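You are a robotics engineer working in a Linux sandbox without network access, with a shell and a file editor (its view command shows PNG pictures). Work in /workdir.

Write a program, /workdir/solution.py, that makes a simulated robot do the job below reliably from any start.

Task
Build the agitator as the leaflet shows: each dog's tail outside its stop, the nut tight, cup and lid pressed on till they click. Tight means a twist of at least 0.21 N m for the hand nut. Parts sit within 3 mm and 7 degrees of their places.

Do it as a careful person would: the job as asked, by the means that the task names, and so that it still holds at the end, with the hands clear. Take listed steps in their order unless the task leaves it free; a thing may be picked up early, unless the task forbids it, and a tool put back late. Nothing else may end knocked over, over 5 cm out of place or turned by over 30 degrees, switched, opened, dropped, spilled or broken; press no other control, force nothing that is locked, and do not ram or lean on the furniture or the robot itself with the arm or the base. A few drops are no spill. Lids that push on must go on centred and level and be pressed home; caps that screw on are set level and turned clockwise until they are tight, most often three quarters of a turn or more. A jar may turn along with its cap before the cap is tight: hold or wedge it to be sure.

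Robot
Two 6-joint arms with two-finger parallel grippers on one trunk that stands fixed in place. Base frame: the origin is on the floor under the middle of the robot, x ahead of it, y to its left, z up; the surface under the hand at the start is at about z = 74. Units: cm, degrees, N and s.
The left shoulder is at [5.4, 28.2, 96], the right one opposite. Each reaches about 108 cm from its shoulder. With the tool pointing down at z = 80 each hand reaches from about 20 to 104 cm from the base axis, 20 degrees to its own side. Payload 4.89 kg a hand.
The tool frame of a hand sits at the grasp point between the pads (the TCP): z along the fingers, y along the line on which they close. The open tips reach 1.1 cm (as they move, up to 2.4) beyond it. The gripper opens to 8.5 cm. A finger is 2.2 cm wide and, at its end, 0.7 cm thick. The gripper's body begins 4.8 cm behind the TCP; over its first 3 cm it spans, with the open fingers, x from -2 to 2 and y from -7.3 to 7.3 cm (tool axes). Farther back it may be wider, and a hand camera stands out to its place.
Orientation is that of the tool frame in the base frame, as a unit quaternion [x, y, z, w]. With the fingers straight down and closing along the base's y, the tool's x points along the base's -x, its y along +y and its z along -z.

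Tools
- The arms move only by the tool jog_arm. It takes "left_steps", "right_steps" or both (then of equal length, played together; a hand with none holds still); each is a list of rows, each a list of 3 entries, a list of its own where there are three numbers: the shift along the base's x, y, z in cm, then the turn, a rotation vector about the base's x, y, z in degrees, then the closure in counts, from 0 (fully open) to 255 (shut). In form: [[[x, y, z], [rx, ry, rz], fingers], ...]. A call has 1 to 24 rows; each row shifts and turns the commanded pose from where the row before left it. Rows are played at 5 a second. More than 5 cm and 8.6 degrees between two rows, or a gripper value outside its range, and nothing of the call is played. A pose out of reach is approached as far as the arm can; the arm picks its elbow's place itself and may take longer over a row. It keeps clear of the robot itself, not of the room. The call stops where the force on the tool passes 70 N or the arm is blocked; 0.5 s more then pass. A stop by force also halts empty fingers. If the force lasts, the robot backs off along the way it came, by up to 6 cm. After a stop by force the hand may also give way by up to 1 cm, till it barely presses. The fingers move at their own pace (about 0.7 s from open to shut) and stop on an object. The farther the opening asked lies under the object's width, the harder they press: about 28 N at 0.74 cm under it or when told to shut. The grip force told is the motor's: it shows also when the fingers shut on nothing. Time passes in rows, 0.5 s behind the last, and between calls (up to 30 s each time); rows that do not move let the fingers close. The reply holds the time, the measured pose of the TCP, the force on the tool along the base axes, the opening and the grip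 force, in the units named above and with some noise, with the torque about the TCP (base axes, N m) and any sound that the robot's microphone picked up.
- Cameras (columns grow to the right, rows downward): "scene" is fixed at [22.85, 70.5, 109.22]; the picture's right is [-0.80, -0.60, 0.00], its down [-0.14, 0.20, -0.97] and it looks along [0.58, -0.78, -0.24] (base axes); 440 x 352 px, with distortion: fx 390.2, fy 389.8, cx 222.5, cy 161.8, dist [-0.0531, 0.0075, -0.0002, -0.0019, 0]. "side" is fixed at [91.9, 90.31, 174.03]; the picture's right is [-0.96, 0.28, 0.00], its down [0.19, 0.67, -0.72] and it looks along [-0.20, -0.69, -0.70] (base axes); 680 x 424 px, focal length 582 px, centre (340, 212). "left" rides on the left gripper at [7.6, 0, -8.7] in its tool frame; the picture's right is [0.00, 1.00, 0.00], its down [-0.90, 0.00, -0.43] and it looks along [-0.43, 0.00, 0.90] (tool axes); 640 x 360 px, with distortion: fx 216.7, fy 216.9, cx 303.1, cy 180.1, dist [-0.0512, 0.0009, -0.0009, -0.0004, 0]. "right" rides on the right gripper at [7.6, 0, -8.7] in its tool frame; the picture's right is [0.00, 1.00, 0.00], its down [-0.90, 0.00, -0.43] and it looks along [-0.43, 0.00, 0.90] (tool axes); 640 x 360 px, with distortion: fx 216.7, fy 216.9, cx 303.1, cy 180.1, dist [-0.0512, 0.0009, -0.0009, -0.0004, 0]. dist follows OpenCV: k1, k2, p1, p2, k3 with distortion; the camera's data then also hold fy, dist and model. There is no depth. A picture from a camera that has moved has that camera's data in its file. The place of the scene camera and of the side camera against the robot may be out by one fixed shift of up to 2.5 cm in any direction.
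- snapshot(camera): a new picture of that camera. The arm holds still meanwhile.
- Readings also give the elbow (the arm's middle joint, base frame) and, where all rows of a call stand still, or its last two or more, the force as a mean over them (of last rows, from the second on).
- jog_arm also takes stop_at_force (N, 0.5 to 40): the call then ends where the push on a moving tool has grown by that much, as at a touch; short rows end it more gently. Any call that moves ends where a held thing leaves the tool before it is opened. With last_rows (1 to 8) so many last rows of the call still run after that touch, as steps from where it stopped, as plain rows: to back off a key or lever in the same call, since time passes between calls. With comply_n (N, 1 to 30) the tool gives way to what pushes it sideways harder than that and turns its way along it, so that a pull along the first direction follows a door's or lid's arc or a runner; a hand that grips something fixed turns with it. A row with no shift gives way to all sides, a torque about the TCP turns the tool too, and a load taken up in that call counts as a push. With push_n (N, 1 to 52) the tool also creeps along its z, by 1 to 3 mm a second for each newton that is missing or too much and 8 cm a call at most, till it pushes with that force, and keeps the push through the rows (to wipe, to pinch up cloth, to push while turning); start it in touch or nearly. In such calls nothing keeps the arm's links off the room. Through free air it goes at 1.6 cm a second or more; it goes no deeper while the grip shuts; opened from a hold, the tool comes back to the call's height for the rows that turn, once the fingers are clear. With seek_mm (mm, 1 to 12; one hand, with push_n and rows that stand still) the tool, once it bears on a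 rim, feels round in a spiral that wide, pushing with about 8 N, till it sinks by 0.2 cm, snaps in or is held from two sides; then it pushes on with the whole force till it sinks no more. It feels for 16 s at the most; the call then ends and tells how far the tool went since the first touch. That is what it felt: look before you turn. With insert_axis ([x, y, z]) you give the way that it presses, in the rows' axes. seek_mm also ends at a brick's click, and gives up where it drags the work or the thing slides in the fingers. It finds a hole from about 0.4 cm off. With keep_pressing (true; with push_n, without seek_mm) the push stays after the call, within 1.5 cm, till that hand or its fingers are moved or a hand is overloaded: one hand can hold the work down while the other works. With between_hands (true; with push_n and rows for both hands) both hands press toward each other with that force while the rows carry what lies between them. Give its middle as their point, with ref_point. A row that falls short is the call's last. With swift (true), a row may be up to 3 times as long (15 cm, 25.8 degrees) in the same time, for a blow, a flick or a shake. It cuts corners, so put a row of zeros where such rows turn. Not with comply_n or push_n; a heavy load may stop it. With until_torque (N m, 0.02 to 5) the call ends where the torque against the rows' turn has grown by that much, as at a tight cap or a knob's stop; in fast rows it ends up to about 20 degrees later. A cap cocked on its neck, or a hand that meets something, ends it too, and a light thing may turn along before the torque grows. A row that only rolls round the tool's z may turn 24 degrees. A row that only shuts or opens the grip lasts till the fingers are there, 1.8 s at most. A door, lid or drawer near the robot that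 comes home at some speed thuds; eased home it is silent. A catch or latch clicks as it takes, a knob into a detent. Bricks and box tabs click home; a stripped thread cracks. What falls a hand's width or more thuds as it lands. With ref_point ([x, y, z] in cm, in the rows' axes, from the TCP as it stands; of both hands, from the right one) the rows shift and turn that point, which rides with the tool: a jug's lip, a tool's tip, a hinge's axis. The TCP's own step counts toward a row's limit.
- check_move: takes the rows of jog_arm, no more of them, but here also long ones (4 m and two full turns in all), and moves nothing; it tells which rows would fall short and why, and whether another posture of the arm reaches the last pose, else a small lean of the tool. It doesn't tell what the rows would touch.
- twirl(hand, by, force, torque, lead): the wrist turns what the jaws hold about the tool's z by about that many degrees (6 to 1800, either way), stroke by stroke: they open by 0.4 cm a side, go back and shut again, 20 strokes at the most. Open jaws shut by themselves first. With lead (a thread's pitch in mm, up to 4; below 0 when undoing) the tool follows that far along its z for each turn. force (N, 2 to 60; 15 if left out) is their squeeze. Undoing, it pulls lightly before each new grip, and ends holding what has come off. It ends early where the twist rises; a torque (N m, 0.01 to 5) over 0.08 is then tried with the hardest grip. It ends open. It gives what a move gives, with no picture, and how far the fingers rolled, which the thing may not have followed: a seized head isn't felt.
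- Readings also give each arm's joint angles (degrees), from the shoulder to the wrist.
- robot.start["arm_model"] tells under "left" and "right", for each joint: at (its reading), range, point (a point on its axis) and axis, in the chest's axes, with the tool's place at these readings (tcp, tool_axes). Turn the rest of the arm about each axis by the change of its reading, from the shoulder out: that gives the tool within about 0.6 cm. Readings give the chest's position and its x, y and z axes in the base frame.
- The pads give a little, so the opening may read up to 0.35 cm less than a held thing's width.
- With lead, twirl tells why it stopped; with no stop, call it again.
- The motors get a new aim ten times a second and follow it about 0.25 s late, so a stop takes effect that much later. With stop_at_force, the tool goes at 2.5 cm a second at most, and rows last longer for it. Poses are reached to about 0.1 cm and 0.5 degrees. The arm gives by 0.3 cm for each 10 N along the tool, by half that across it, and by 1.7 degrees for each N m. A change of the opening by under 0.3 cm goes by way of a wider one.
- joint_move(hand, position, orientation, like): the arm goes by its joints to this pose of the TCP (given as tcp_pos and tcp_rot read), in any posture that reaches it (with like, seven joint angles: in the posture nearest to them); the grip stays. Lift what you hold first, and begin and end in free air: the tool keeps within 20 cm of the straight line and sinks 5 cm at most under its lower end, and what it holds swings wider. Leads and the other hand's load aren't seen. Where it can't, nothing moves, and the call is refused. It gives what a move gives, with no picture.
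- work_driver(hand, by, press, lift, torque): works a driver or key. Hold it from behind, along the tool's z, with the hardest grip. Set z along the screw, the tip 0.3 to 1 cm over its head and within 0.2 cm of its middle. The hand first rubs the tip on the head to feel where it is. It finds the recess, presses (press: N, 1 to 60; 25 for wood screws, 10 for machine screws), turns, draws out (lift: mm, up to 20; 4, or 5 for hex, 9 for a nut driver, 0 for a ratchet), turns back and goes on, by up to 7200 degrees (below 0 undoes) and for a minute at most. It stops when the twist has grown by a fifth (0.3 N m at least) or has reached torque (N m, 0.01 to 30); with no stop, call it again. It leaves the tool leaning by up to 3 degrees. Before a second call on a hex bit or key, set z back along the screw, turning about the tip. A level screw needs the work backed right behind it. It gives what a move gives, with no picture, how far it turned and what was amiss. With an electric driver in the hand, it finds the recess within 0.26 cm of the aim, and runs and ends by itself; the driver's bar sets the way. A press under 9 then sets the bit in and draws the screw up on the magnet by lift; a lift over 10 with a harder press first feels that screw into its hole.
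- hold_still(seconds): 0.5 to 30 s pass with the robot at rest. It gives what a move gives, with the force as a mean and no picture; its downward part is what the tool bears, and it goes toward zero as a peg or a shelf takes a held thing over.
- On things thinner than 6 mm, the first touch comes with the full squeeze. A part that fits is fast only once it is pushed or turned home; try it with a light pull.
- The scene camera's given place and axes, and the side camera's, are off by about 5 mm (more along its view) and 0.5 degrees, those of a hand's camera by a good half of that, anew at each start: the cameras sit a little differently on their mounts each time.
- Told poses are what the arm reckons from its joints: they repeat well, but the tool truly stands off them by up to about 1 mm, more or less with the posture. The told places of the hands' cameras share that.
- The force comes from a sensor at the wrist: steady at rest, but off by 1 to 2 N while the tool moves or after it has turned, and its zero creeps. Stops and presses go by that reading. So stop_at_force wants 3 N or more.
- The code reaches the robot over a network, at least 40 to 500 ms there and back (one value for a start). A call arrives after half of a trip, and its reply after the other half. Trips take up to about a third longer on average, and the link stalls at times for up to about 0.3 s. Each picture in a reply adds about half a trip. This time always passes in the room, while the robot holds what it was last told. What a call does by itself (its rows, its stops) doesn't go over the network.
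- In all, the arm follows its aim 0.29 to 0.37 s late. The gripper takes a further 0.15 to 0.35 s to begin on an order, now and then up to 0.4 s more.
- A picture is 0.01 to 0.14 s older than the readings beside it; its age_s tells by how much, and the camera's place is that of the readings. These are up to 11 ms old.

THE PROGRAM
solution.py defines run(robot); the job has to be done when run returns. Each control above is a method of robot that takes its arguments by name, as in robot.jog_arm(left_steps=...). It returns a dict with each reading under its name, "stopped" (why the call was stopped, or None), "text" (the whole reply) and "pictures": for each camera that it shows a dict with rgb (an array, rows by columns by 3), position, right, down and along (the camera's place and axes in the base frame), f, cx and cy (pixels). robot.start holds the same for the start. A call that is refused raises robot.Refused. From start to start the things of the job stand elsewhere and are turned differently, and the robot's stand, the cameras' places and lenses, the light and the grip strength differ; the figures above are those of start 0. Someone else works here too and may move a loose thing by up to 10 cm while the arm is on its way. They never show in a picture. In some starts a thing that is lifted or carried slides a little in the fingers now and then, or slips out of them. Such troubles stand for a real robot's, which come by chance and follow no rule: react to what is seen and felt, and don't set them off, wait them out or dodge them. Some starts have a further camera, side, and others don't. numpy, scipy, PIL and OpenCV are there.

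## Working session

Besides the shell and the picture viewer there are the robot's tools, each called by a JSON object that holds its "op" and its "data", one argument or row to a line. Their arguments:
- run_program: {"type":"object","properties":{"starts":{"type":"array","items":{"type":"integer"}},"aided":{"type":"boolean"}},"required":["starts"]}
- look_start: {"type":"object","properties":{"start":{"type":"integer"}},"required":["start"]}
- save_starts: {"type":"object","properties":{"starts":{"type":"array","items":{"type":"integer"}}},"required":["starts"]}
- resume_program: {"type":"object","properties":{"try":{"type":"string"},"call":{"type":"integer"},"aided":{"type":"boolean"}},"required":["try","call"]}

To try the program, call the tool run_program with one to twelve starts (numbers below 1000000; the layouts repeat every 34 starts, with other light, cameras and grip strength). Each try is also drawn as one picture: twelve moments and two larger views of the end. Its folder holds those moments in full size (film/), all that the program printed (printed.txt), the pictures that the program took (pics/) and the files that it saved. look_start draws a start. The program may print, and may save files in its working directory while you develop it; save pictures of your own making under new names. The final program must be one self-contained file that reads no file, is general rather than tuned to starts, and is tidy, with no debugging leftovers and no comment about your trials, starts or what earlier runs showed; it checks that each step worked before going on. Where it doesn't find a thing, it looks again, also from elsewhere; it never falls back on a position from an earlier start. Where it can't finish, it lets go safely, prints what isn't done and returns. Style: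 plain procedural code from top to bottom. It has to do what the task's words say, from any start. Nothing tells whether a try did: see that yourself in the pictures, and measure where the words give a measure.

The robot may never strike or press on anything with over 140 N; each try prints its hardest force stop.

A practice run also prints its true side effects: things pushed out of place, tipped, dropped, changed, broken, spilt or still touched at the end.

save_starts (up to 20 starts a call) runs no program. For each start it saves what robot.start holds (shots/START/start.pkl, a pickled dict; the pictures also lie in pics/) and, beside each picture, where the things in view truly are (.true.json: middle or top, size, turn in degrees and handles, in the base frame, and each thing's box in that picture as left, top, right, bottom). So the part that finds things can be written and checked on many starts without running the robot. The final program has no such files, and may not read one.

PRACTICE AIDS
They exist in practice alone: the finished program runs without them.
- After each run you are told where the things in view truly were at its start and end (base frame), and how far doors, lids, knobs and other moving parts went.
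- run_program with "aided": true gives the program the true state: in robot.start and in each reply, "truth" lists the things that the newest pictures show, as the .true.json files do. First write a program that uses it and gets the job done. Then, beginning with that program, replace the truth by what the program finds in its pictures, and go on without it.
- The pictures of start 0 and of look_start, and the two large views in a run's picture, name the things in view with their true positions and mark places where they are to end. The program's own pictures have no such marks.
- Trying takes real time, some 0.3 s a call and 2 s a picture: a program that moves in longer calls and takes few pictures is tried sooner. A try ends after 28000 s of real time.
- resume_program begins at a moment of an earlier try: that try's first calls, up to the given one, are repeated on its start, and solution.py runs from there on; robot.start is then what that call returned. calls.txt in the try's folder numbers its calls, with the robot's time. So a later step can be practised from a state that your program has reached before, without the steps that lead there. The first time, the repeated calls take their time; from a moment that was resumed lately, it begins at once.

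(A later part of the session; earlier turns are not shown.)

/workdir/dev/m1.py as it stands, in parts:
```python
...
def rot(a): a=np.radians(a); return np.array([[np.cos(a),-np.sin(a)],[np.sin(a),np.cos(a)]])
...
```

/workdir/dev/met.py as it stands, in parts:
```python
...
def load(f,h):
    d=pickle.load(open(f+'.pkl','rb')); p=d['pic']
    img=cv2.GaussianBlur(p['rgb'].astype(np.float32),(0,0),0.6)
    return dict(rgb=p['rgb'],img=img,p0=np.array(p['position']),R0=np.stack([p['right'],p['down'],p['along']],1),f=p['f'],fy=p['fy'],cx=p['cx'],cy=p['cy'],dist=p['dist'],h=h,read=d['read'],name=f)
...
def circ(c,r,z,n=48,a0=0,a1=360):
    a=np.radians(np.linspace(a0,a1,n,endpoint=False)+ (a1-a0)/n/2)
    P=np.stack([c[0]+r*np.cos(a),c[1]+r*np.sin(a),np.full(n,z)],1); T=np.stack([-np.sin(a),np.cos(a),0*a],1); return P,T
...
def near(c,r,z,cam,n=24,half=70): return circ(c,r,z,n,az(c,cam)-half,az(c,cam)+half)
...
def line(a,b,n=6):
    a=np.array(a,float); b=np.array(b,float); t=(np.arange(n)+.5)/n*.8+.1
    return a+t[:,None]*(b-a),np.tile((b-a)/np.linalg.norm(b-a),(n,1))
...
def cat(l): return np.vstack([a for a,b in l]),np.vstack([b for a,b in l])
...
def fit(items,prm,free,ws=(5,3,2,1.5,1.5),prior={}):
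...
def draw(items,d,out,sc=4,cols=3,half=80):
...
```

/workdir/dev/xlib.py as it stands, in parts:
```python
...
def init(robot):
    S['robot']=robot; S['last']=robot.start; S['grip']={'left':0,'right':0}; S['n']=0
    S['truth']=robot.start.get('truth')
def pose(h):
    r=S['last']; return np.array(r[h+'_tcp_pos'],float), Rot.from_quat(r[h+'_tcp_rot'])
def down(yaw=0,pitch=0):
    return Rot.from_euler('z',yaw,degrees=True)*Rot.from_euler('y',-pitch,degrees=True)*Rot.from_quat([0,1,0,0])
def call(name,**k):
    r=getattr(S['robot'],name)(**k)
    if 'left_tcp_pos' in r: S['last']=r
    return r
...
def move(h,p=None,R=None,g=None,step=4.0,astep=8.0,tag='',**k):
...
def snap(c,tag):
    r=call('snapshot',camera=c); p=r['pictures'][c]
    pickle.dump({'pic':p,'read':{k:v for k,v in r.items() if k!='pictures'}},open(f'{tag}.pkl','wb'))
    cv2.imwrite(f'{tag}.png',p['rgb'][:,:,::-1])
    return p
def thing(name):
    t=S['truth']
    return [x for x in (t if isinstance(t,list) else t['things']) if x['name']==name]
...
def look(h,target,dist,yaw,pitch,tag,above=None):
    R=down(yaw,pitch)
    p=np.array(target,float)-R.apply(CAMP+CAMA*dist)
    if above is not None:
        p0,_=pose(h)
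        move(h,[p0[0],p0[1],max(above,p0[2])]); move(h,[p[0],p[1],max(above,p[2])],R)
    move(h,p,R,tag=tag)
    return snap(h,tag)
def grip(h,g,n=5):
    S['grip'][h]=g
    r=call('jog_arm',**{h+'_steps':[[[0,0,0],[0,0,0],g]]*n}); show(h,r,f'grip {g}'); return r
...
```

View /workdir/m.png

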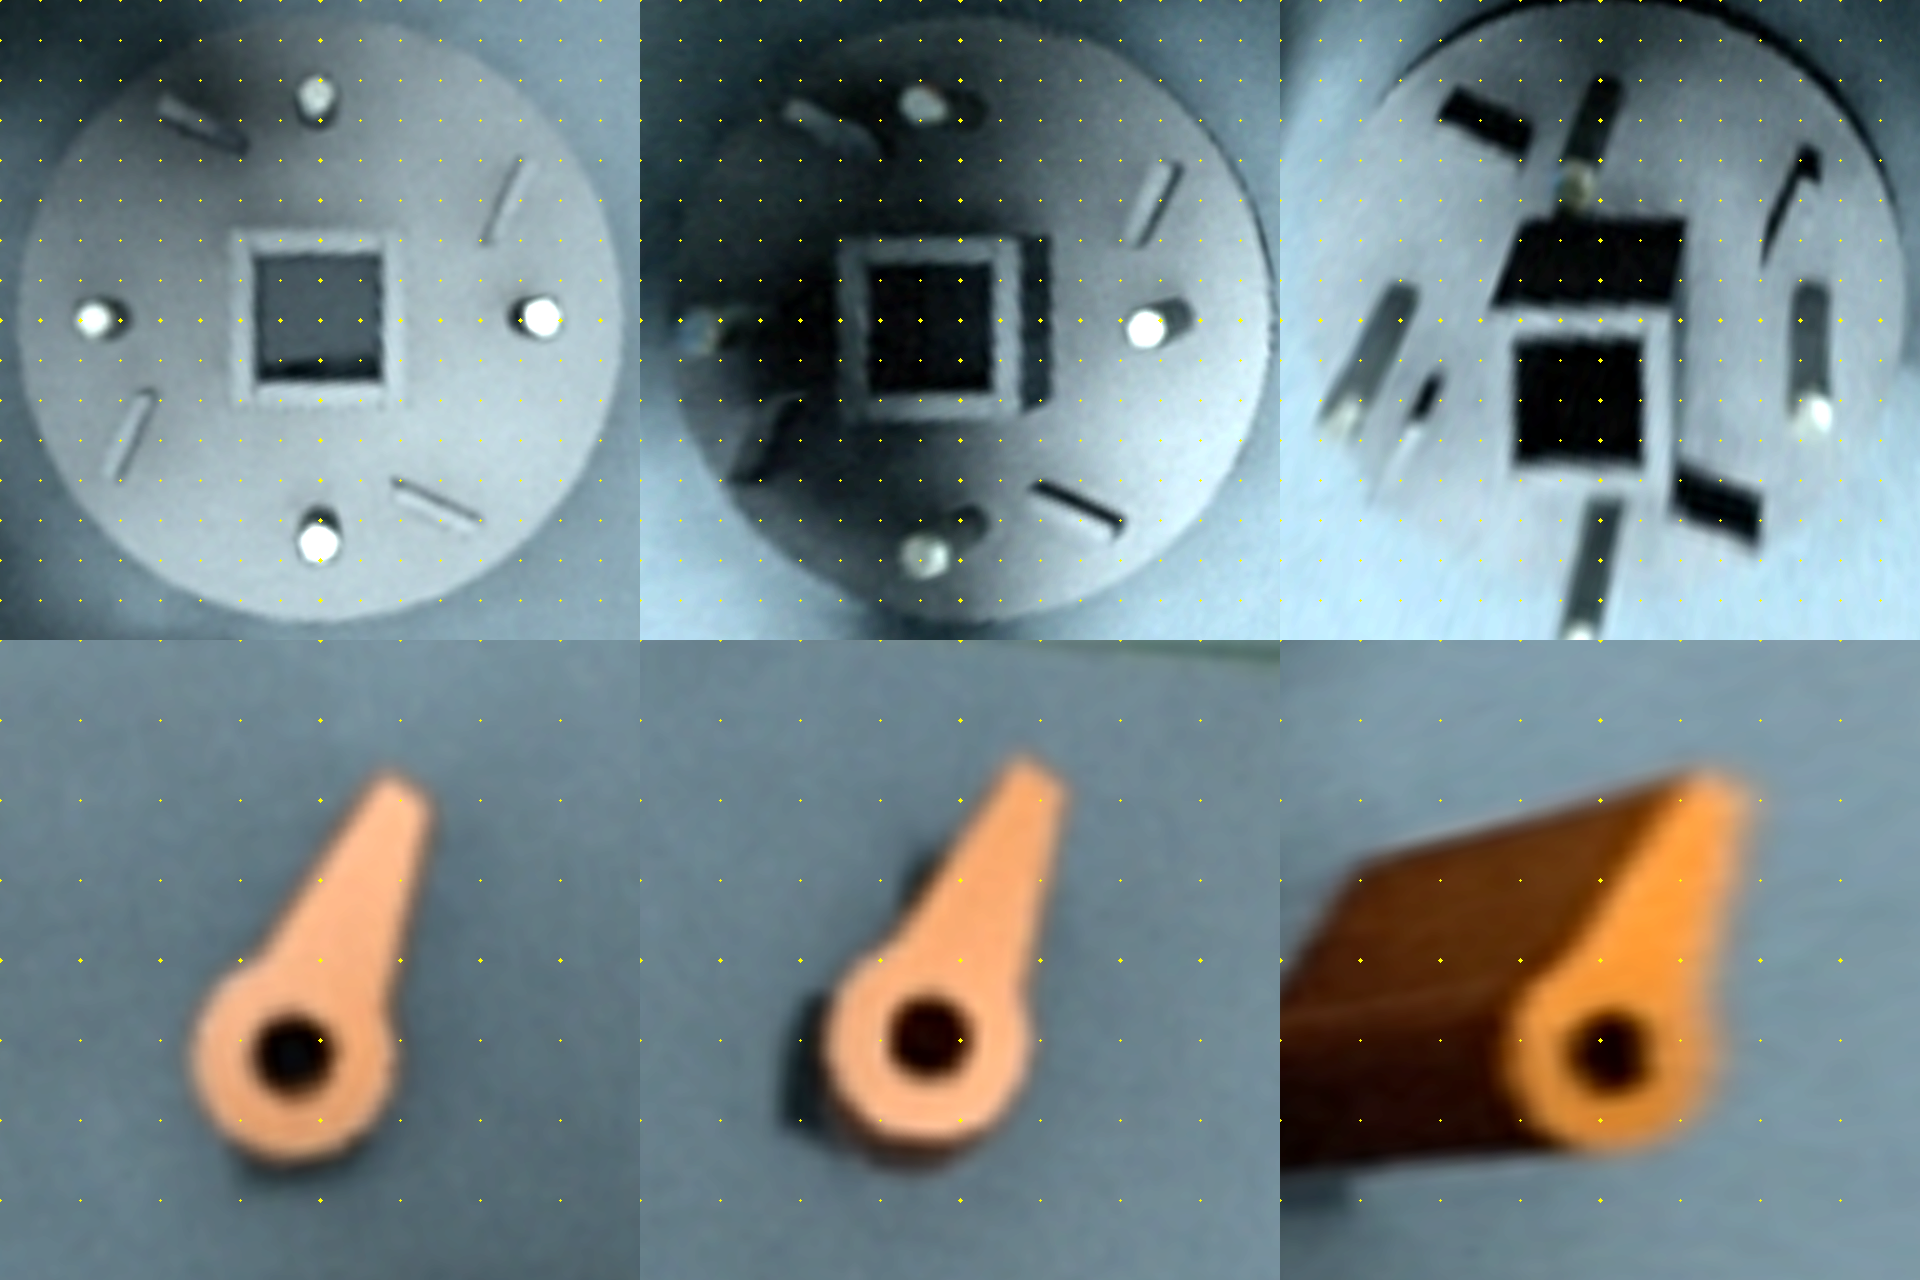

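View /workdir/m2.png

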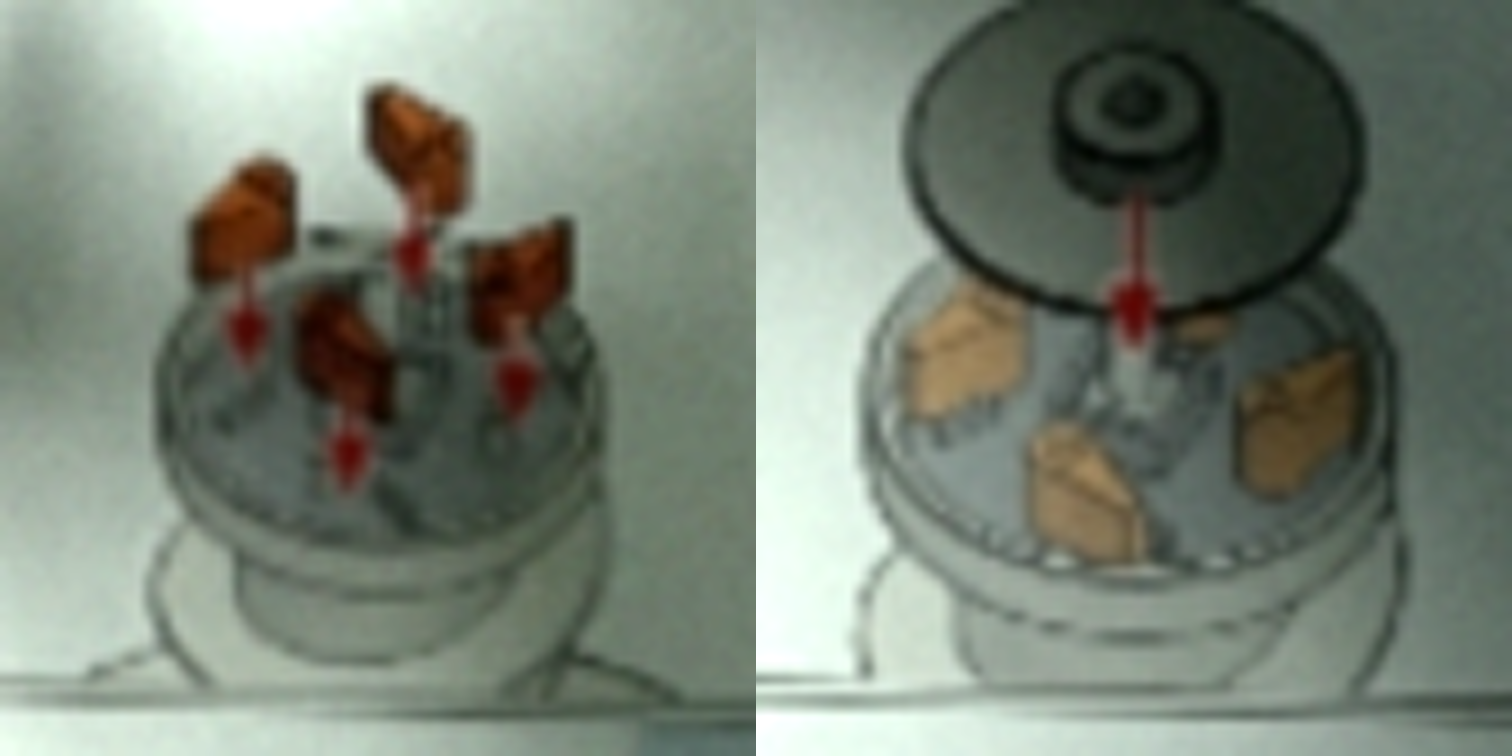

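```bash
cd /workdir
cat > dev/x1.py <<'E'
def run(robot):
    init(robot)
    h='right'
    move(h,[70,-20,95],down(10,20))
    def raw(d,rv=(0,0,0),n=1,extra=0,**k):
        p0,R0=pose(h)
        rows=[[(np.array(d)/n).tolist(),(np.array(rv)/n).tolist(),0]]*n+[[[0,0,0],[0,0,0],0]]*extra
        r=call('jog_arm',right_steps=rows,**k); p1,R1=pose(h)
        r2=call('hold_still',seconds=0.5); p2,R2=pose(h)
        print(d,rv,n,'got',(p1-p0).round(2),'later',(p2-p1).round(2),'rot',(R2*R0.inv()).as_rotvec(degrees=True).round(2),'abs',p2,r['time_s'])
    for i in range(3): raw([0,0,0])
    for i in range(4): raw([0.02,0,0])
    for i in range(4): raw([-0.02,0,0])
    for i in range(3): raw([0,0.05,0])
    for i in range(3): raw([0,-0.05,0])
    for i in range(2): raw([0,0,-1],n=5)
    for i in range(2): raw([0,0,1],n=5)
    for i in range(2): raw([4,0,0])
    for i in range(2): raw([-4,0,0])
    for i in range(2): raw([0,0,-2],n=8,stop_at_force=4)
    for i in range(2): raw([0,0,0],[0,0,1])
    for i in range(2): raw([0,0,0],[0.3,0,0])
    # calibration / metrology sets
    def ring(h,c,dist,tag,views,above):
        for i,(ps,ta) in enumerate(views):
            look(h,c,dist,ps,ta,f'{tag}{i}',above=above if i==0 else None)
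    VS=[(0,25),(0,-15),(70,-10),(140,-20),(70,20),(-20,0),(-80,15),(-140,-20)]
    c=np.array(thing('dog cam')[0]['centre']); ring('right',c+[-1,-4,0],19,'c',VS,95)
    move(h,[66,-30,98],down(-60,0)); move(h,[66,-30,98],down(0,0))
    for g in (0,80,160,255): grip(h,g); snap(h,f'fr{g}')
    move(h,[55,-40,105],g=0)
    h='left'
    c=np.array(thing('retainer disc')[0]['centre']); ring(h,c,19,'d',VS,95)
    move(h,[70,25,98],down(-60,0)); move(h,[70,25,98],down(0,0))
    c=np.array(thing('auger')[0]['centre']); c[2]=82; ring(h,c,19,'a',[(0,35),(-30,10),(-90,0),(-150,-25)],98)
E
cat dev/xlib.py dev/x1.py > solution.py
```

```text
(no output)
```

{"op": "run_program", "data": {
  "starts": [0],
  "aided": true
}}

```text
start 0: the program ran to its end; ended at 158 s after 122 calls; force stops 0; side effects: none; picture: runs/007_start0/film.png
truly, at the start (base frame, cm): agitator base middle [82.8, -3.6, 86.8], turned -92.0 degrees; thrust ring middle [72.4, 15.2, 75.3], turned -92.0 degrees; auger middle [93.0, 27.3, 79.7], turned -91.0 degrees; dog cam middle [71.8, -27.4, 75.7], turned 166.0 degrees; drive dog middle [65.7, -33.7, 75.8], turned 94.0 degrees; drive dog middle [72.5, -41.2, 75.8], turned -54.0 degrees; drive dog middle [69.5, -34.5, 75.8], turned -10.0 degrees; drive dog middle [83.0, -47.0, 75.8], turned 165.0 degrees; retainer disc middle [71.1, 25.0, 76.0], turned 134.0 degrees; hand nut middle [72.1, 36.0, 75.7], turned 169.0 degrees; softener cup middle [86.3, -24.6, 79.1], turned 174.0 degrees; cup lid middle [84.9, -36.8, 76.1], turned 0.0 degrees
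truly, at the end (base frame, cm): agitator base middle [82.8, -3.6, 86.8], turned -92.0 degrees; thrust ring middle [72.4, 15.2, 75.3], turned -92.0 degrees; auger middle [93.0, 27.3, 79.7], turned -91.0 degrees; dog cam middle [71.8, -27.4, 75.7], turned 166.0 degrees; drive dog middle [65.7, -33.7, 75.8], turned 94.0 degrees; drive dog middle [72.5, -41.2, 75.8], turned -54.0 degrees; drive dog middle [69.5, -34.5, 75.8], turned -10.0 degrees; drive dog middle [83.0, -47.0, 75.8], turned 165.0 degrees; retainer disc middle [71.1, 25.0, 76.0], turned 134.0 degrees; hand nut middle [72.1, 36.0, 75.7], turned 169.0 degrees; softener cup middle [86.3, -24.6, 79.1], turned 174.0 degrees; cup lid middle [84.9, -36.8, 76.1], turned 0.0 degrees; agitator kit board middle [90.8, -3.8, 74.9], turned -92.0 degrees
 0.0, 0.0] F [0.6, -0.3, -0.8] T [0.05, 0.08, -0.03] w 8.52 0.1 stop None [] []
move  t 117.2 [64.44, 25.87, 102.36] [0.0, 1.0, 0.0, 0.0] F [-1.4, -0.4, 0.4] T [0.04, -0.19, 0.01] w 8.52 0.1 stop None [] []
move  t 118.8 [67.02, 24.97, 94.99] [0.0, 0.976, -0.001, 0.217] F [0.0, -1.6, -0.3] T [0.22, -0.02, 0.12] w 8.52 0.1 stop None [] []
move d0 t 120.3 [66.98, 25.03, 83.43] [0.0, 0.976, 0.0, 0.217] F [-0.2, -0.5, 0.2] T [0.08, -0.01, 0.05] w 8.52 0.1 stop None [] []
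move d1 t 122.5 [72.73, 24.91, 84.32] [0.001, 0.992, 0.001, -0.13] F [-1.6, 0.9, -0.2] T [-0.17, -0.21, 0.04] w 8.52 0.0 stop None [] []
move d2 t 125.3 [71.36, 25.82, 84.44] [-0.571, 0.816, -0.053, -0.074] F [0.3, 1.6, 2.5] T [-0.17, 0.06, -0.08] w 8.52 0.1 stop None [] []
move d3 t 128.2 [69.34, 26.55, 84.19] [0.926, -0.336, 0.163, 0.058] F [1.0, 0.4, 4.6] T [0.09, 0.38, -0.19] w 8.52 0.0 stop None [] []
move d4 t 131.2 [69.91, 21.71, 83.66] [-0.565, 0.806, 0.101, 0.142] F [1.6, 0.1, 1.4] T [-0.1, 0.27, -0.03] w 8.52 0.1 stop None [] []
move d5 t 134.6 [70.54, 25.22, 84.54] [0.174, 0.985, 0.001, 0.001] F [-2.3, -0.1, -0.9] T [-0.02, -0.35, 0.04] w 8.52 0.1 stop None [] []
move d6 t 137.2 [70.57, 27.73, 83.96] [0.637, 0.76, -0.084, 0.098] F [-2.7, -1.0, -2.4] T [0.06, -0.43, 0.23] w 8.52 0.0 stop None [] []
move d7 t 140.1 [69.33, 23.52, 84.1] [0.925, 0.337, 0.163, -0.058] F [-2.4, 0.2, -4.4] T [0.07, -0.56, 0.08] w 8.52 0.1 stop None [] []
move  t 143.3 [69.99, 24.91, 97.95] [0.501, 0.865, -0.002, -0.001] F [-3.2, 0.0, -2.1] T [-0.01, -0.49, 0.09] w 8.52 0.1 stop None [] []
move  t 145.8 [69.98, 24.98, 98.03] [0.001, 1.0, 0.0, 0.001] F [-0.9, -0.4, -0.3] T [0.02, -0.12, 0.0] w 8.52 0.1 stop None [] []
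move  t 146.8 [69.98, 24.98, 98.03] [0.001, 1.0, 0.0, 0.001] F [-0.8, -0.4, -0.7] T [0.04, -0.12, 0.0] w 8.52 0.1 stop None [] []
move  t 148.6 [87.67, 27.32, 98.01] [0.0, 0.955, 0.0, 0.296] F [0.1, -1.6, 0.7] T [0.2, 0.05, 0.15] w 8.52 0.0 stop None [] []
move a0 t 150.0 [87.68, 27.27, 88.62] [-0.001, 0.953, -0.001, 0.304] F [-0.1, -1.5, -0.5] T [0.2, -0.06, 0.15] w 8.52 0.2 stop None [] []
move a1 t 152.1 [91.23, 28.32, 90.18] [0.258, 0.962, -0.022, 0.084] F [-1.7, -0.6, -1.3] T [0.06, -0.29, 0.08] w 8.52 0.1 stop None [] []
move a2 t 154.8 [92.97, 27.9, 90.39] [0.707, 0.707, -0.002, 0.002] F [-3.2, -0.6, -2.6] T [0.07, -0.51, 0.14] w 8.52 0.1 stop None [] []
move a3 t 157.6 [90.38, 25.78, 90.0] [0.943, 0.252, 0.213, -0.054] F [-3.3, 0.1, -4.9] T [0.1, -0.75, 0.05] w 8.52 0.1 stop None [] []
```

```bash
cd /workdir; sed -n 2,31p runs/007_start0/printed.txt
```

```text
[0, 0, 0] (0, 0, 0) 1 got [ 0.01 -0.01 -0.01] later [0. 0. 0.] rot [ 0.1  -0.1   0.13] abs [ 70.01 -20.    94.98] 3.2
[0, 0, 0] (0, 0, 0) 1 got [0. 0. 0.] later [0. 0. 0.] rot [0. 0. 0.] abs [ 70.01 -20.    94.98] 5.4
[0, 0, 0] (0, 0, 0) 1 got [0. 0. 0.] later [0. 0. 0.] rot [0. 0. 0.] abs [ 70.01 -20.    94.98] 7.5
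[0.02, 0, 0] (0, 0, 0) 1 got [0. 0. 0.] later [0. 0. 0.] rot [0. 0. 0.] abs [ 70.01 -20.    94.98] 9.7
[0.02, 0, 0] (0, 0, 0) 1 got [0. 0. 0.] later [0. 0. 0.] rot [0. 0. 0.] abs [ 70.01 -20.    94.98] 11.8
[0.02, 0, 0] (0, 0, 0) 1 got [0.06 0.08 0.  ] later [ 0.   -0.01  0.  ] rot [0. 0. 0.] abs [ 70.07 -19.93  94.98] 14.0
[0.02, 0, 0] (0, 0, 0) 1 got [ 0.05 -0.1   0.  ] later [0. 0. 0.] rot [0. 0. 0.] abs [ 70.12 -20.03  94.98] 16.1
[-0.02, 0, 0] (0, 0, 0) 1 got [0. 0. 0.] later [0. 0. 0.] rot [0. 0. 0.] abs [ 70.12 -20.03  94.98] 18.3
[-0.02, 0, 0] (0, 0, 0) 1 got [0. 0. 0.] later [0. 0. 0.] rot [0. 0. 0.] abs [ 70.12 -20.03  94.98] 20.5
[-0.02, 0, 0] (0, 0, 0) 1 got [-0.07  0.02 -0.02] later [ 0.01 -0.01 -0.01] rot [0. 0. 0.] abs [ 70.06 -20.02  94.95] 22.6
[-0.02, 0, 0] (0, 0, 0) 1 got [0. 0. 0.] later [0. 0. 0.] rot [0. 0. 0.] abs [ 70.06 -20.02  94.95] 24.8
[0, 0.05, 0] (0, 0, 0) 1 got [0. 0. 0.] later [-0.01  0.    0.  ] rot [0. 0. 0.] abs [ 70.05 -20.02  94.95] 26.9
[0, 0.05, 0] (0, 0, 0) 1 got [-0.07  0.09  0.02] later [0.01 0.   0.  ] rot [0. 0. 0.] abs [ 69.99 -19.93  94.97] 29.1
[0, 0.05, 0] (0, 0, 0) 1 got [0.06 0.06 0.  ] later [ 0.   -0.01  0.  ] rot [0. 0. 0.] abs [ 70.05 -19.88  94.97] 31.2
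[0, -0.05, 0] (0, 0, 0) 1 got [0.01 0.   0.  ] later [0. 0. 0.] rot [0. 0. 0.] abs [ 70.06 -19.88  94.97] 33.4
[0, -0.05, 0] (0, 0, 0) 1 got [-0.06 -0.07  0.01] later [0. 0. 0.] rot [0. 0. 0.] abs [ 70.   -19.95  94.98] 35.5
[0, -0.05, 0] (0, 0, 0) 1 got [ 0.05 -0.06 -0.02] later [-0.01  0.    0.  ] rot [0. 0. 0.] abs [ 70.04 -20.01  94.96] 37.7
[0, 0, -1] (0, 0, 0) 5 got [ 0.02  0.01 -0.97] later [0. 0. 0.] rot [0. 0. 0.] abs [ 70.06 -20.    93.99] 40.6
[0, 0, -1] (0, 0, 0) 5 got [ 0.   -0.01 -1.04] later [0.   0.   0.01] rot [0. 0. 0.] abs [ 70.06 -20.01  92.96] 43.6
[0, 0, 1] (0, 0, 0) 5 got [-0.03  0.    1.03] later [0. 0. 0.] rot [0. 0. 0.] abs [ 70.03 -20.01  93.99] 46.6
[0, 0, 1] (0, 0, 0) 5 got [0.03 0.02 0.95] later [0.   0.   0.01] rot [0. 0. 0.] abs [ 70.06 -19.99  94.95] 49.5
[4, 0, 0] (0, 0, 0) 1 got [ 3.96 -0.01  0.06] later [-0.03  0.01 -0.06] rot [-0.01  0.11  0.  ] abs [ 73.99 -19.99  94.95] 51.7
[4, 0, 0] (0, 0, 0) 1 got [ 4.04 -0.01  0.03] later [ 0.   -0.01  0.01] rot [ 0.02  0.   -0.11] abs [ 78.03 -20.01  94.99] 53.8
[-4, 0, 0] (0, 0, 0) 1 got [-4.    0.    0.01] later [ 0.01  0.   -0.03] rot [0. 0. 0.] abs [ 74.04 -20.01  94.97] 56.0
[-4, 0, 0] (0, 0, 0) 1 got [-4.   -0.01  0.  ] later [ 0.01 -0.01  0.  ] rot [0. 0. 0.] abs [ 70.05 -20.03  94.97] 58.1
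[0, 0, -2] (0, 0, 0) 8 got [-0.01  0.01 -1.99] later [-0.01  0.    0.01] rot [0. 0. 0.] abs [ 70.03 -20.02  92.99] 61.7
[0, 0, -2] (0, 0, 0) 8 got [ 0.01  0.01 -2.02] later [0.01 0.   0.01] rot [0. 0. 0.] abs [ 70.05 -20.01  90.98] 65.2
[0, 0, 0] [0, 0, 1] 1 got [ 0.   -0.01  0.  ] later [0. 0. 0.] rot [0.05 0.01 1.05] abs [ 70.05 -20.02  90.98] 67.4
[0, 0, 0] [0, 0, 1] 1 got [0. 0. 0.] later [0. 0. 0.] rot [-0.06 -0.03  1.04] abs [ 70.05 -20.02  90.98] 69.5
[0, 0, 0] [0.3, 0, 0] 1 got [0. 0. 0.] later [0. 0. 0.] rot [0. 0. 0.] abs [ 70.05 -20.02  90.98] 71.7
```

```bash
cd /workdir
cat > dev/m3.py <<'E'
import sys; sys.path.insert(0,'dev')
from met import *
A='runs/005_start0/'; B='runs/006_start0/'; C='runs/007_start0/'
exec(open('dev/m1.py').read().split("def rot")[1].join(["def rot",""]).split("prm=dict")[0])
def dogm(i):
    def m(d,cam):
        c=np.array([d[f'gx{i}'],d[f'gy{i}']]); a=d[f'ga{i}']; R=rot(a); z=d['z0']+d['gz']
        o=[circ(c,d['gr'],z,20,a+55,a+305),circ(c,d['gh'],z,12),line([*(c+R@[d['gl'],-.12]),z],[*(c+R@[d['gl'],.12]),z],2)]
        for s in(1,-1): o.append(line([*(c+R@[.55,s*d['g0']]),z],[*(c+R@[1.85,s*d['g1']]),z],8))
        return cat(o)
    return m
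d=pickle.load(open('dev/dr.pkl','rb')); d.update(z0=74.9,hz=1.45,pz=1.55,ct=.42,gz=1.8,gr=.635,gh=.27,gl=1.85,g0=.43,g1=.17,uz=8.4,kz=2.3)
for i,(x,y,a) in enumerate([(69.5,-34.5,-10),(65.7,-33.7,94)]):
    q=np.array([x,y])+rot(a)@[-.17,-.57]; d.update({f'gx{i}':q[0],f'gy{i}':q[1],f'ga{i}':a+67})
V={n:load(A+n,'r') for n in'cam_top cam_a cam_b cam_c dog_top dog_b lid cup'.split()}; V.update({n:load(B+n,'r') for n in 'post_h0 post_h1 post_h2 post_t'.split()})
W=[load(C+f'c{i}','r') for i in range(8)]
he=['r%d'%i for i in range(6)]
it=[(v,camm) for v in W+[V[n] for n in('cam_top','cam_a','cam_b','cam_c')]]+[(v,dogm(i)) for v in W+[V['dog_top'],V['dog_b']] for i in(0,1)]+[(V[n],post) for n in('post_h0','post_h2')]+[(V['post_t'],foot),(V['lid'],lid),(V['cup'],cup)]+[(W[i],cup) for i in(0,1,4)]
d=fit(it,d,he+'cx cy ca gx0 gy0 ga0 gx1 gy1 ga1'.split(),ws=(4,3,2))
d=fit(it,d,[k for k in d if k not in('z0',)],ws=(2,1.5,1.5))
pickle.dump(d,open('dev/dr2.pkl','wb'))
for v in W+[V[n] for n in('cam_top','cam_a','cam_b','cam_c','dog_top')]:
    e=fit([(v,camm)] if 'dog' not in v['name'] else [(v,dogm(0))],d,['cx','cy'] if 'dog' not in v['name'] else ['gx0','gy0'],ws=(2,1.5))
print('LEFT')
def disc(d,cam):
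    c=(d['dx'],d['dy']); z=74.9; return cat([circ(c,d['dr'],z+d['dz'],40),circ(c,d['dk'],z+d['dkz'],24),circ(c,d['dh'],z+d['dkz'],12),near(c,d['dk'],z+d['dz'],cam,8,50)])
def ring(d,cam):
    c=(d['rx'],d['ry']); z=74.9; return cat([circ(c,d['ro'],z+d['rz'],40),circ(c,d['ri'],z+d['rz'],30)])
def nut(d,cam):
    c=(d['nx'],d['ny']); z=74.9; return cat([circ(c,d['no'],z+d['nz'],30),circ(c,d['ni'],z+d['nz'],12)])
def aug(d,cam):
    c=(d['ax'],d['ay']); z=74.9; return cat([circ(c,d['ao'],z+d['az'],50),circ(c,d['ai'],z+d['az'],50),circ(c,d['ab'],z+d['af'],24)])
L=[load(C+f'd{i}','l') for i in range(8)]; G=[load(C+f'a{i}','l') for i in range(4)]; X={n:load(A+n,'l') for n in 'ring_top ring_b disc_top disc_b nut_top nut_b aug_a'.split()}
e=dict(dx=71.1,dy=25,dr=3.7,dz=1.0,dk=1.3,dkz=2.2,dh=.43,rx=72.4,ry=15.2,ro=2.9,ri=1.8,rz=.9,nx=72.1,ny=36,no=1.38,ni=.4,nz=1.6,ax=93,ay=27.3,ao=4.45,ai=4.05,az=9.7,ab=1.78,af=8.5)
it=[(v,disc) for v in L+[X['disc_top'],X['disc_b']]]+[(v,ring) for v in [L[i] for i in(0,1,3,5,7)]+[X['ring_top'],X['ring_b']]]+[(v,nut) for v in [L[i] for i in(0,1,3,5,7)]+[X['nut_top'],X['nut_b']]]+[(v,aug) for v in G+[X['aug_a']]]
hl=['l%d'%i for i in range(6)]
e=fit([x for x in it if x[1]==disc],e,hl+['dx','dy'],ws=(8,5,3))
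e=fit(it,e,hl+'dx dy rx ry nx ny ax ay'.split(),ws=(4,3,2))
e=fit(it,e,list(e),ws=(3,2,1.5,1.5))
for v in L: fit([(v,disc)],e,['dx','dy'],ws=(2,1.5))
pickle.dump(e,open('dev/dl.pkl','wb'))
draw(it[-7:]+it[:5],e,'m.png',2,4,95)
E
python3 dev/m3.py
```

```text
mad 0.244 {'r0': 0.009, 'r1': -0.233, 'r2': -0.497, 'r3': 0.228, 'r4': 0.338, 'r5': 0.058, 'cx': 71.757, 'cy': -27.396, 'ca': 165.766, 'gx0': 69.238, 'gy0': -35.05, 'ga0': 57.611, 'gx1': 66.236, 'gy1': -33.862, 'ga1': 161.085}
mad 0.134 {'cx': 71.75, 'cy': -27.414, 'cr': 3.786, 'ct': 0.421, 'ca': 165.808, 'ho': 1.045, 'hi': 0.739, 'hz': 1.393, 'pr': 2.59, 'pt': 0.004, 'pd': 0.173, 'pz': 1.541, 'bx': 82.81, 'by': -3.624, 'br': 1.686, 'sr': 0.376, 'pz1': 93.732, 'shr': 3.008, 'shz': 84.493, 'fr': 11.148, 'fz': 0.498, 'sz': 98.565, 'lx': 84.846, 'ly': -36.795, 'lr': 4.744, 'lz': 0.856, 'kr': 1.295, 'kz': 2.272, 'ux': 86.348, 'uy': -24.643, 'ur': 4.721, 'ui': 4.401, 'uz': 8.403, 'uf': 5.381, 'r0': -0.002, 'r1': -0.289, 'r2': -0.332, 'r3': 0.071, 'r4': 0.375, 'r5': 0.023, 'gz': 1.793, 'gr': 0.603, 'gh': 0.243, 'gl': 1.773, 'g0': 0.404, 'g1': 0.154, 'gx0': 69.237, 'gy0': -35.034, 'ga0': 57.558, 'gx1': 66.272, 'gy1': -33.857, 'ga1': 161.218}
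mad 0.193 {'cx': 71.733, 'cy': -27.413}
mad 0.132 {'cx': 71.753, 'cy': -27.406}
mad 0.104 {'cx': 71.762, 'cy': -27.412}
mad 0.104 {'cx': 71.75, 'cy': -27.424}
mad 0.238 {'cx': 71.746, 'cy': -27.441}
mad 0.156 {'cx': 71.745, 'cy': -27.421}
mad 0.143 {'cx': 71.74, 'cy': -27.422}
mad 0.142 {'cx': 71.746, 'cy': -27.409}
mad 0.187 {'cx': 71.759, 'cy': -27.427}
mad 0.223 {'cx': 71.755, 'cy': -27.399}
mad 0.168 {'cx': 71.759, 'cy': -27.402}
mad 0.12 {'cx': 71.741, 'cy': -27.41}
mad 0.108 {'gx0': 69.228, 'gy0': -35.036}
LEFT
mad 0.339 {'l0': 0.146, 'l1': 0.235, 'l2': -0.118, 'l3': 0.153, 'l4': -0.279, 'l5': -0.79, 'dx': 71.002, 'dy': 25.017}
mad 0.359 {'l0': 0.102, 'l1': 0.228, 'l2': -0.182, 'l3': 0.083, 'l4': -0.164, 'l5': -0.284, 'dx': 71.006, 'dy': 25.015, 'rx': 72.26, 'ry': 15.248, 'nx': 71.982, 'ny': 36.122, 'ax': 92.956, 'ay': 27.391}
mad 0.218 {'dx': 70.994, 'dy': 25.027, 'dr': 3.674, 'dz': 0.97, 'dk': 1.169, 'dkz': 2.146, 'dh': 0.396, 'rx': 72.29, 'ry': 15.312, 'ro': 2.871, 'ri': 1.814, 'rz': 0.804, 'nx': 72.014, 'ny': 36.066, 'no': 1.397, 'ni': 0.404, 'nz': 1.447, 'ax': 92.962, 'ay': 27.39, 'ao': 4.369, 'ai': 4.009, 'az': 9.617, 'ab': 1.722, 'af': 8.456, 'l0': 0.101, 'l1': 0.187, 'l2': 0.063, 'l3': 0.035, 'l4': -0.154, 'l5': -0.246}
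mad 0.286 {'dx': 71.007, 'dy': 25.014}
mad 0.107 {'dx': 70.985, 'dy': 25.034}
mad 0.251 {'dx': 70.989, 'dy': 25.004}
mad 0.159 {'dx': 70.992, 'dy': 25.036}
mad 0.271 {'dx': 70.979, 'dy': 25.038}
mad 0.197 {'dx': 70.991, 'dy': 25.023}
mad 0.308 {'dx': 70.994, 'dy': 25.046}
mad 0.104 {'dx': 70.993, 'dy': 25.022}
```

View /workdir/m.png

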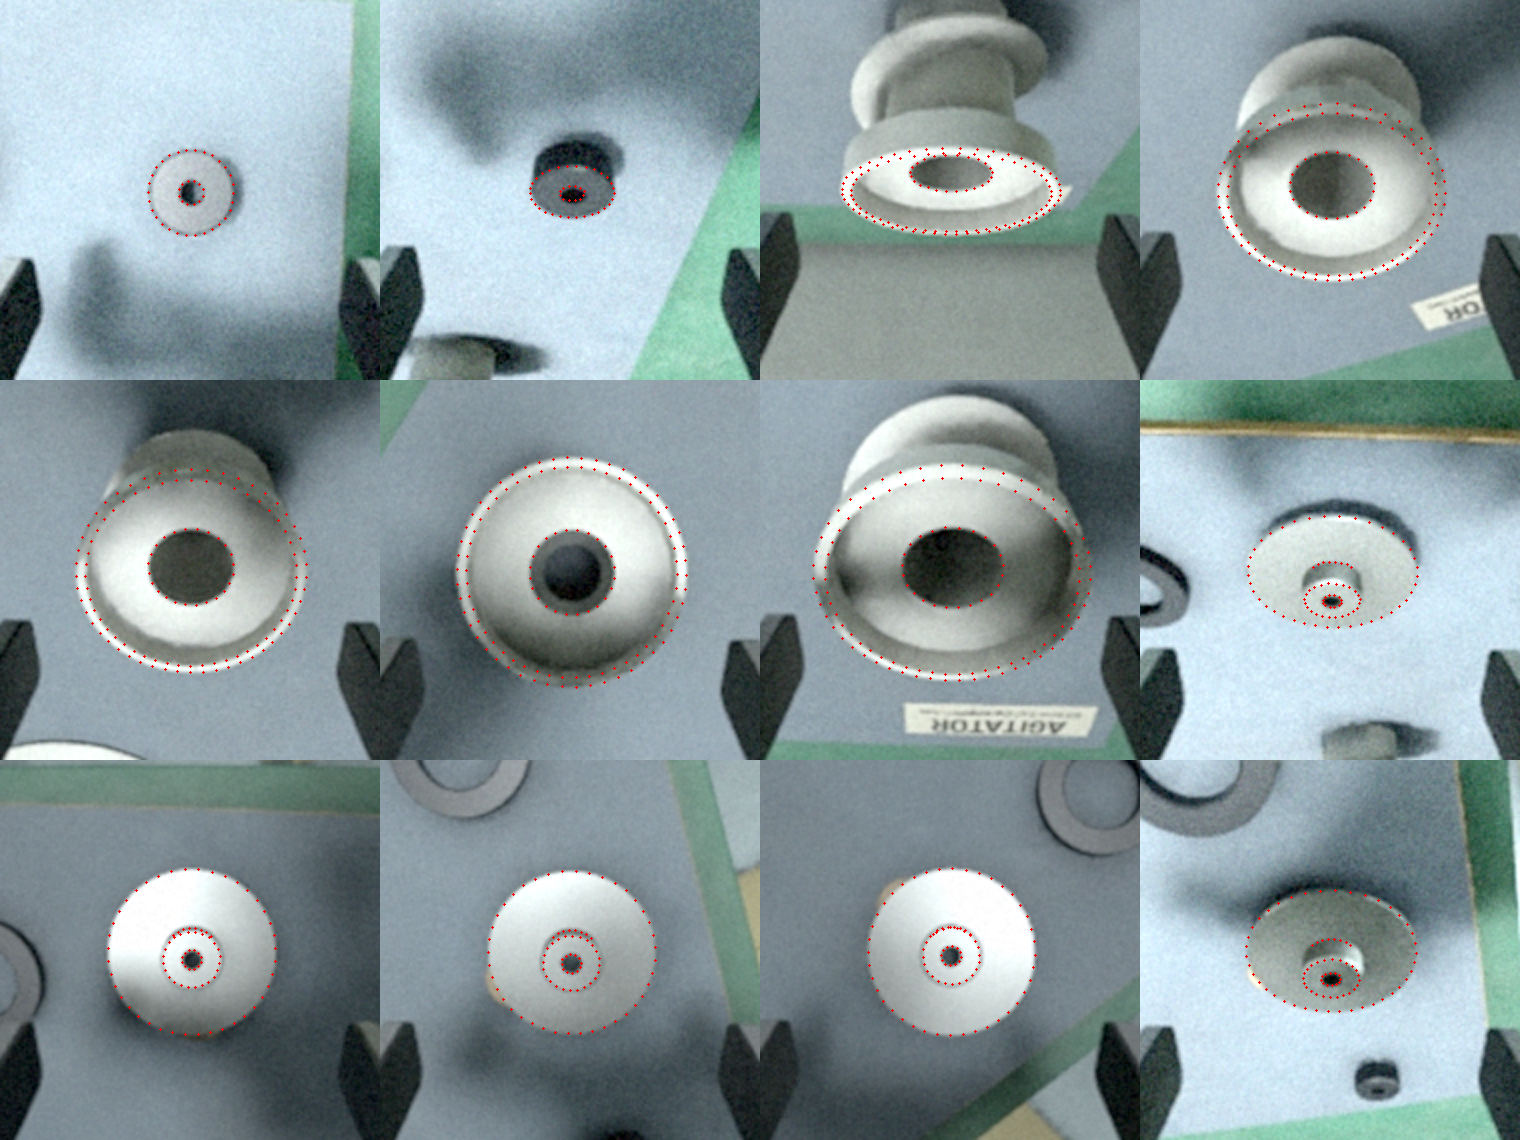

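```bash
cd /workdir
cat > dev/x1.py <<'E'
def run(robot):
    init(robot)
    h='right'
    move(h,[82,-10,102],down(18,25))
    cum=np.zeros(3); p00=pose(h)[0]
    def raw(ds,tag=''):
        nonlocal cum
        r=call('jog_arm',right_steps=[[list(map(float,d)),[0,0,0],0] for d in ds]); cum=cum+np.sum(ds,0)
        print(tag,cum.round(3),(pose(h)[0]-p00).round(2),'err',(pose(h)[0]-p00-cum).round(2),r['right_tcp_rot'],r['right_joint angles'])
    t=np.array([-0.39,0.92,0]); e=np.array([0.97,0.24,0])
    for i in range(14): raw([t*0.025],'t+')
    for i in range(10): raw([-t*0.025],'t-')
    for i in range(10): raw([e*0.025],'e+')
    for i in range(12): raw([t*0.025+[0,0,.5],[0,0,-.5]],'tz')
    for i in range(12): raw([t*0.525,-t*0.5],'tt')
    for i in range(8): raw([e*0.025+[0,0,.5],[0,0,-.25],[0,0,-.25]],'ez')
E
cat dev/xlib.py dev/x1.py > solution.py
```

```text
(no output)
```

{"op": "run_program", "data": {
  "starts": [3],
  "aided": true
}}

```text
start 3: the program ran to its end; ended at 97 s after 67 calls; force stops 0; side effects: none; picture: runs/008_start3/film.png
truly, at the start (base frame, cm): agitator base middle [81.0, -0.5, 86.8], turned -85.0 degrees; thrust ring middle [73.4, 22.0, 75.3], turned 10.0 degrees; auger middle [83.6, 23.9, 79.7], turned 81.0 degrees; dog cam middle [70.7, -41.6, 75.7], turned -170.0 degrees; drive dog middle [75.6, -30.1, 75.8], turned -112.0 degrees; drive dog middle [74.5, -21.1, 75.8], turned -124.0 degrees; drive dog middle [70.4, -24.8, 75.8], turned -168.0 degrees; drive dog middle [68.7, -34.8, 75.8], turned 3.0 degrees; retainer disc middle [76.1, 44.2, 76.0], turned -133.0 degrees; hand nut middle [67.3, 39.5, 75.7], turned 79.0 degrees; softener cup middle [90.0, -23.3, 79.1], turned -73.0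 degrees; cup lid middle [89.0, -42.7, 76.1], turned 68.0 degrees
truly, at the end (base frame, cm): agitator base middle [81.0, -0.5, 86.8], turned -85.0 degrees; thrust ring middle [73.4, 22.0, 75.3], turned 10.0 degrees; auger middle [83.6, 23.9, 79.7], turned 81.0 degrees; dog cam middle [70.7, -41.6, 75.7], turned -170.0 degrees; drive dog middle [75.6, -30.1, 75.8], turned -112.0 degrees; drive dog middle [74.5, -21.1, 75.8], turned -124.0 degrees; drive dog middle [70.4, -24.8, 75.8], turned -168.0 degrees; drive dog middle [68.7, -34.8, 75.8], turned 3.0 degrees; retainer disc middle [76.1, 44.2, 76.0], turned -133.0 degrees; hand nut middle [67.3, 39.5, 75.7], turned 79.0 degrees; softener cup middle [90.0, -23.3, 79.1], turned -73.0 degrees; cup lid middle [89.0, -42.7, 76.1], turned 68.0 degrees; agitator kit board middle [88.9, 0.2, 74.9], turned -85.0 degrees; leaflet middle [107.8, -20.8, 88.2], turned -85.0 degrees
.1, 87.8, -4.6]
tt [0.057 0.497 0.   ] [0.09 0.46 0.04] err [ 0.03 -0.04  0.04] [-0.155, 0.964, 0.034, 0.213] [13.2, 35.4, 0.0, 70.8, 131.0, 87.9, -4.6]
tt [0.047 0.52  0.   ] [0.01 0.45 0.01] err [-0.04 -0.07  0.01] [-0.155, 0.964, 0.034, 0.213] [13.2, 35.3, 0.0, 71.0, 131.1, 87.9, -4.6]
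tt [0.038 0.543 0.   ] [0.01 0.44 0.01] err [-0.03 -0.1   0.01] [-0.155, 0.964, 0.034, 0.213] [13.2, 35.3, 0.0, 71.0, 131.1, 87.9, -4.6]
tt [0.028 0.566 0.   ] [0.   0.46 0.03] err [-0.03 -0.11  0.03] [-0.155, 0.964, 0.034, 0.213] [13.2, 35.3, 0.0, 71.0, 131.1, 87.9, -4.6]
tt [0.018 0.589 0.   ] [0.   0.47 0.05] err [-0.02 -0.12  0.05] [-0.155, 0.964, 0.034, 0.213] [13.2, 35.3, 0.0, 71.0, 131.1, 87.9, -4.6]
tt [0.008 0.612 0.   ] [0.1  0.51 0.08] err [ 0.09 -0.1   0.08] [-0.155, 0.964, 0.034, 0.213] [13.2, 35.4, 0.0, 70.7, 131.0, 87.9, -4.6]
tt [-0.001  0.635  0.   ] [0.11 0.56 0.06] err [ 0.11 -0.08  0.06] [-0.155, 0.964, 0.034, 0.213] [13.3, 35.4, 0.0, 70.7, 131.0, 87.9, -4.5]
tt [-0.011  0.658  0.   ] [0.01 0.54 0.02] err [ 0.02 -0.12  0.02] [-0.155, 0.964, 0.034, 0.213] [13.3, 35.3, 0.0, 70.9, 131.1, 87.9, -4.5]
tt [-0.021  0.681  0.   ] [0.   0.58 0.03] err [ 0.02 -0.1   0.03] [-0.155, 0.964, 0.034, 0.213] [13.3, 35.3, 0.0, 70.9, 131.1, 87.9, -4.5]
tt [-0.031  0.704  0.   ] [0.01 0.58 0.04] err [ 0.04 -0.12  0.04] [-0.155, 0.964, 0.034, 0.213] [13.3, 35.3, 0.0, 70.9, 131.0, 87.9, -4.5]
ez [-0.006  0.71   0.   ] [0.1  0.61 0.  ] err [ 0.11 -0.1   0.  ] [-0.155, 0.964, 0.034, 0.213] [13.3, 35.5, 0.0, 70.7, 131.0, 87.9, -4.5]
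ez [0.018 0.716 0.   ] [0.11 0.61 0.  ] err [ 0.09 -0.11  0.  ] [-0.155, 0.964, 0.034, 0.213] [13.3, 35.5, 0.0, 70.6, 131.0, 87.9, -4.5]
ez [0.042 0.722 0.   ] [ 0.11  0.62 -0.03] err [ 0.07 -0.1  -0.03] [-0.155, 0.964, 0.034, 0.213] [13.3, 35.5, 0.0, 70.6, 131.0, 87.9, -4.5]
ez [0.066 0.728 0.   ] [0.12 0.62 0.01] err [ 0.05 -0.11  0.01] [-0.155, 0.964, 0.034, 0.213] [13.3, 35.5, 0.0, 70.6, 131.0, 87.9, -4.5]
ez [0.091 0.734 0.   ] [0.12 0.62 0.  ] err [ 0.03 -0.11  0.  ] [-0.155, 0.964, 0.034, 0.213] [13.3, 35.5, 0.0, 70.6, 131.0, 87.9, -4.5]
ez [0.115 0.74  0.   ] [0.12 0.62 0.01] err [ 0.   -0.12  0.01] [-0.155, 0.964, 0.034, 0.213] [13.3, 35.5, 0.0, 70.6, 131.0, 87.9, -4.5]
ez [0.139 0.746 0.   ] [0.21 0.64 0.05] err [ 0.07 -0.11  0.05] [-0.155, 0.964, 0.034, 0.213] [13.3, 35.6, 0.0, 70.4, 130.9, 87.9, -4.5]
ez [0.163 0.752 0.   ] [0.21 0.64 0.02] err [ 0.05 -0.11  0.02] [-0.155, 0.964, 0.034, 0.213] [13.3, 35.6, 0.0, 70.4, 130.9, 87.9, -4.5]
```

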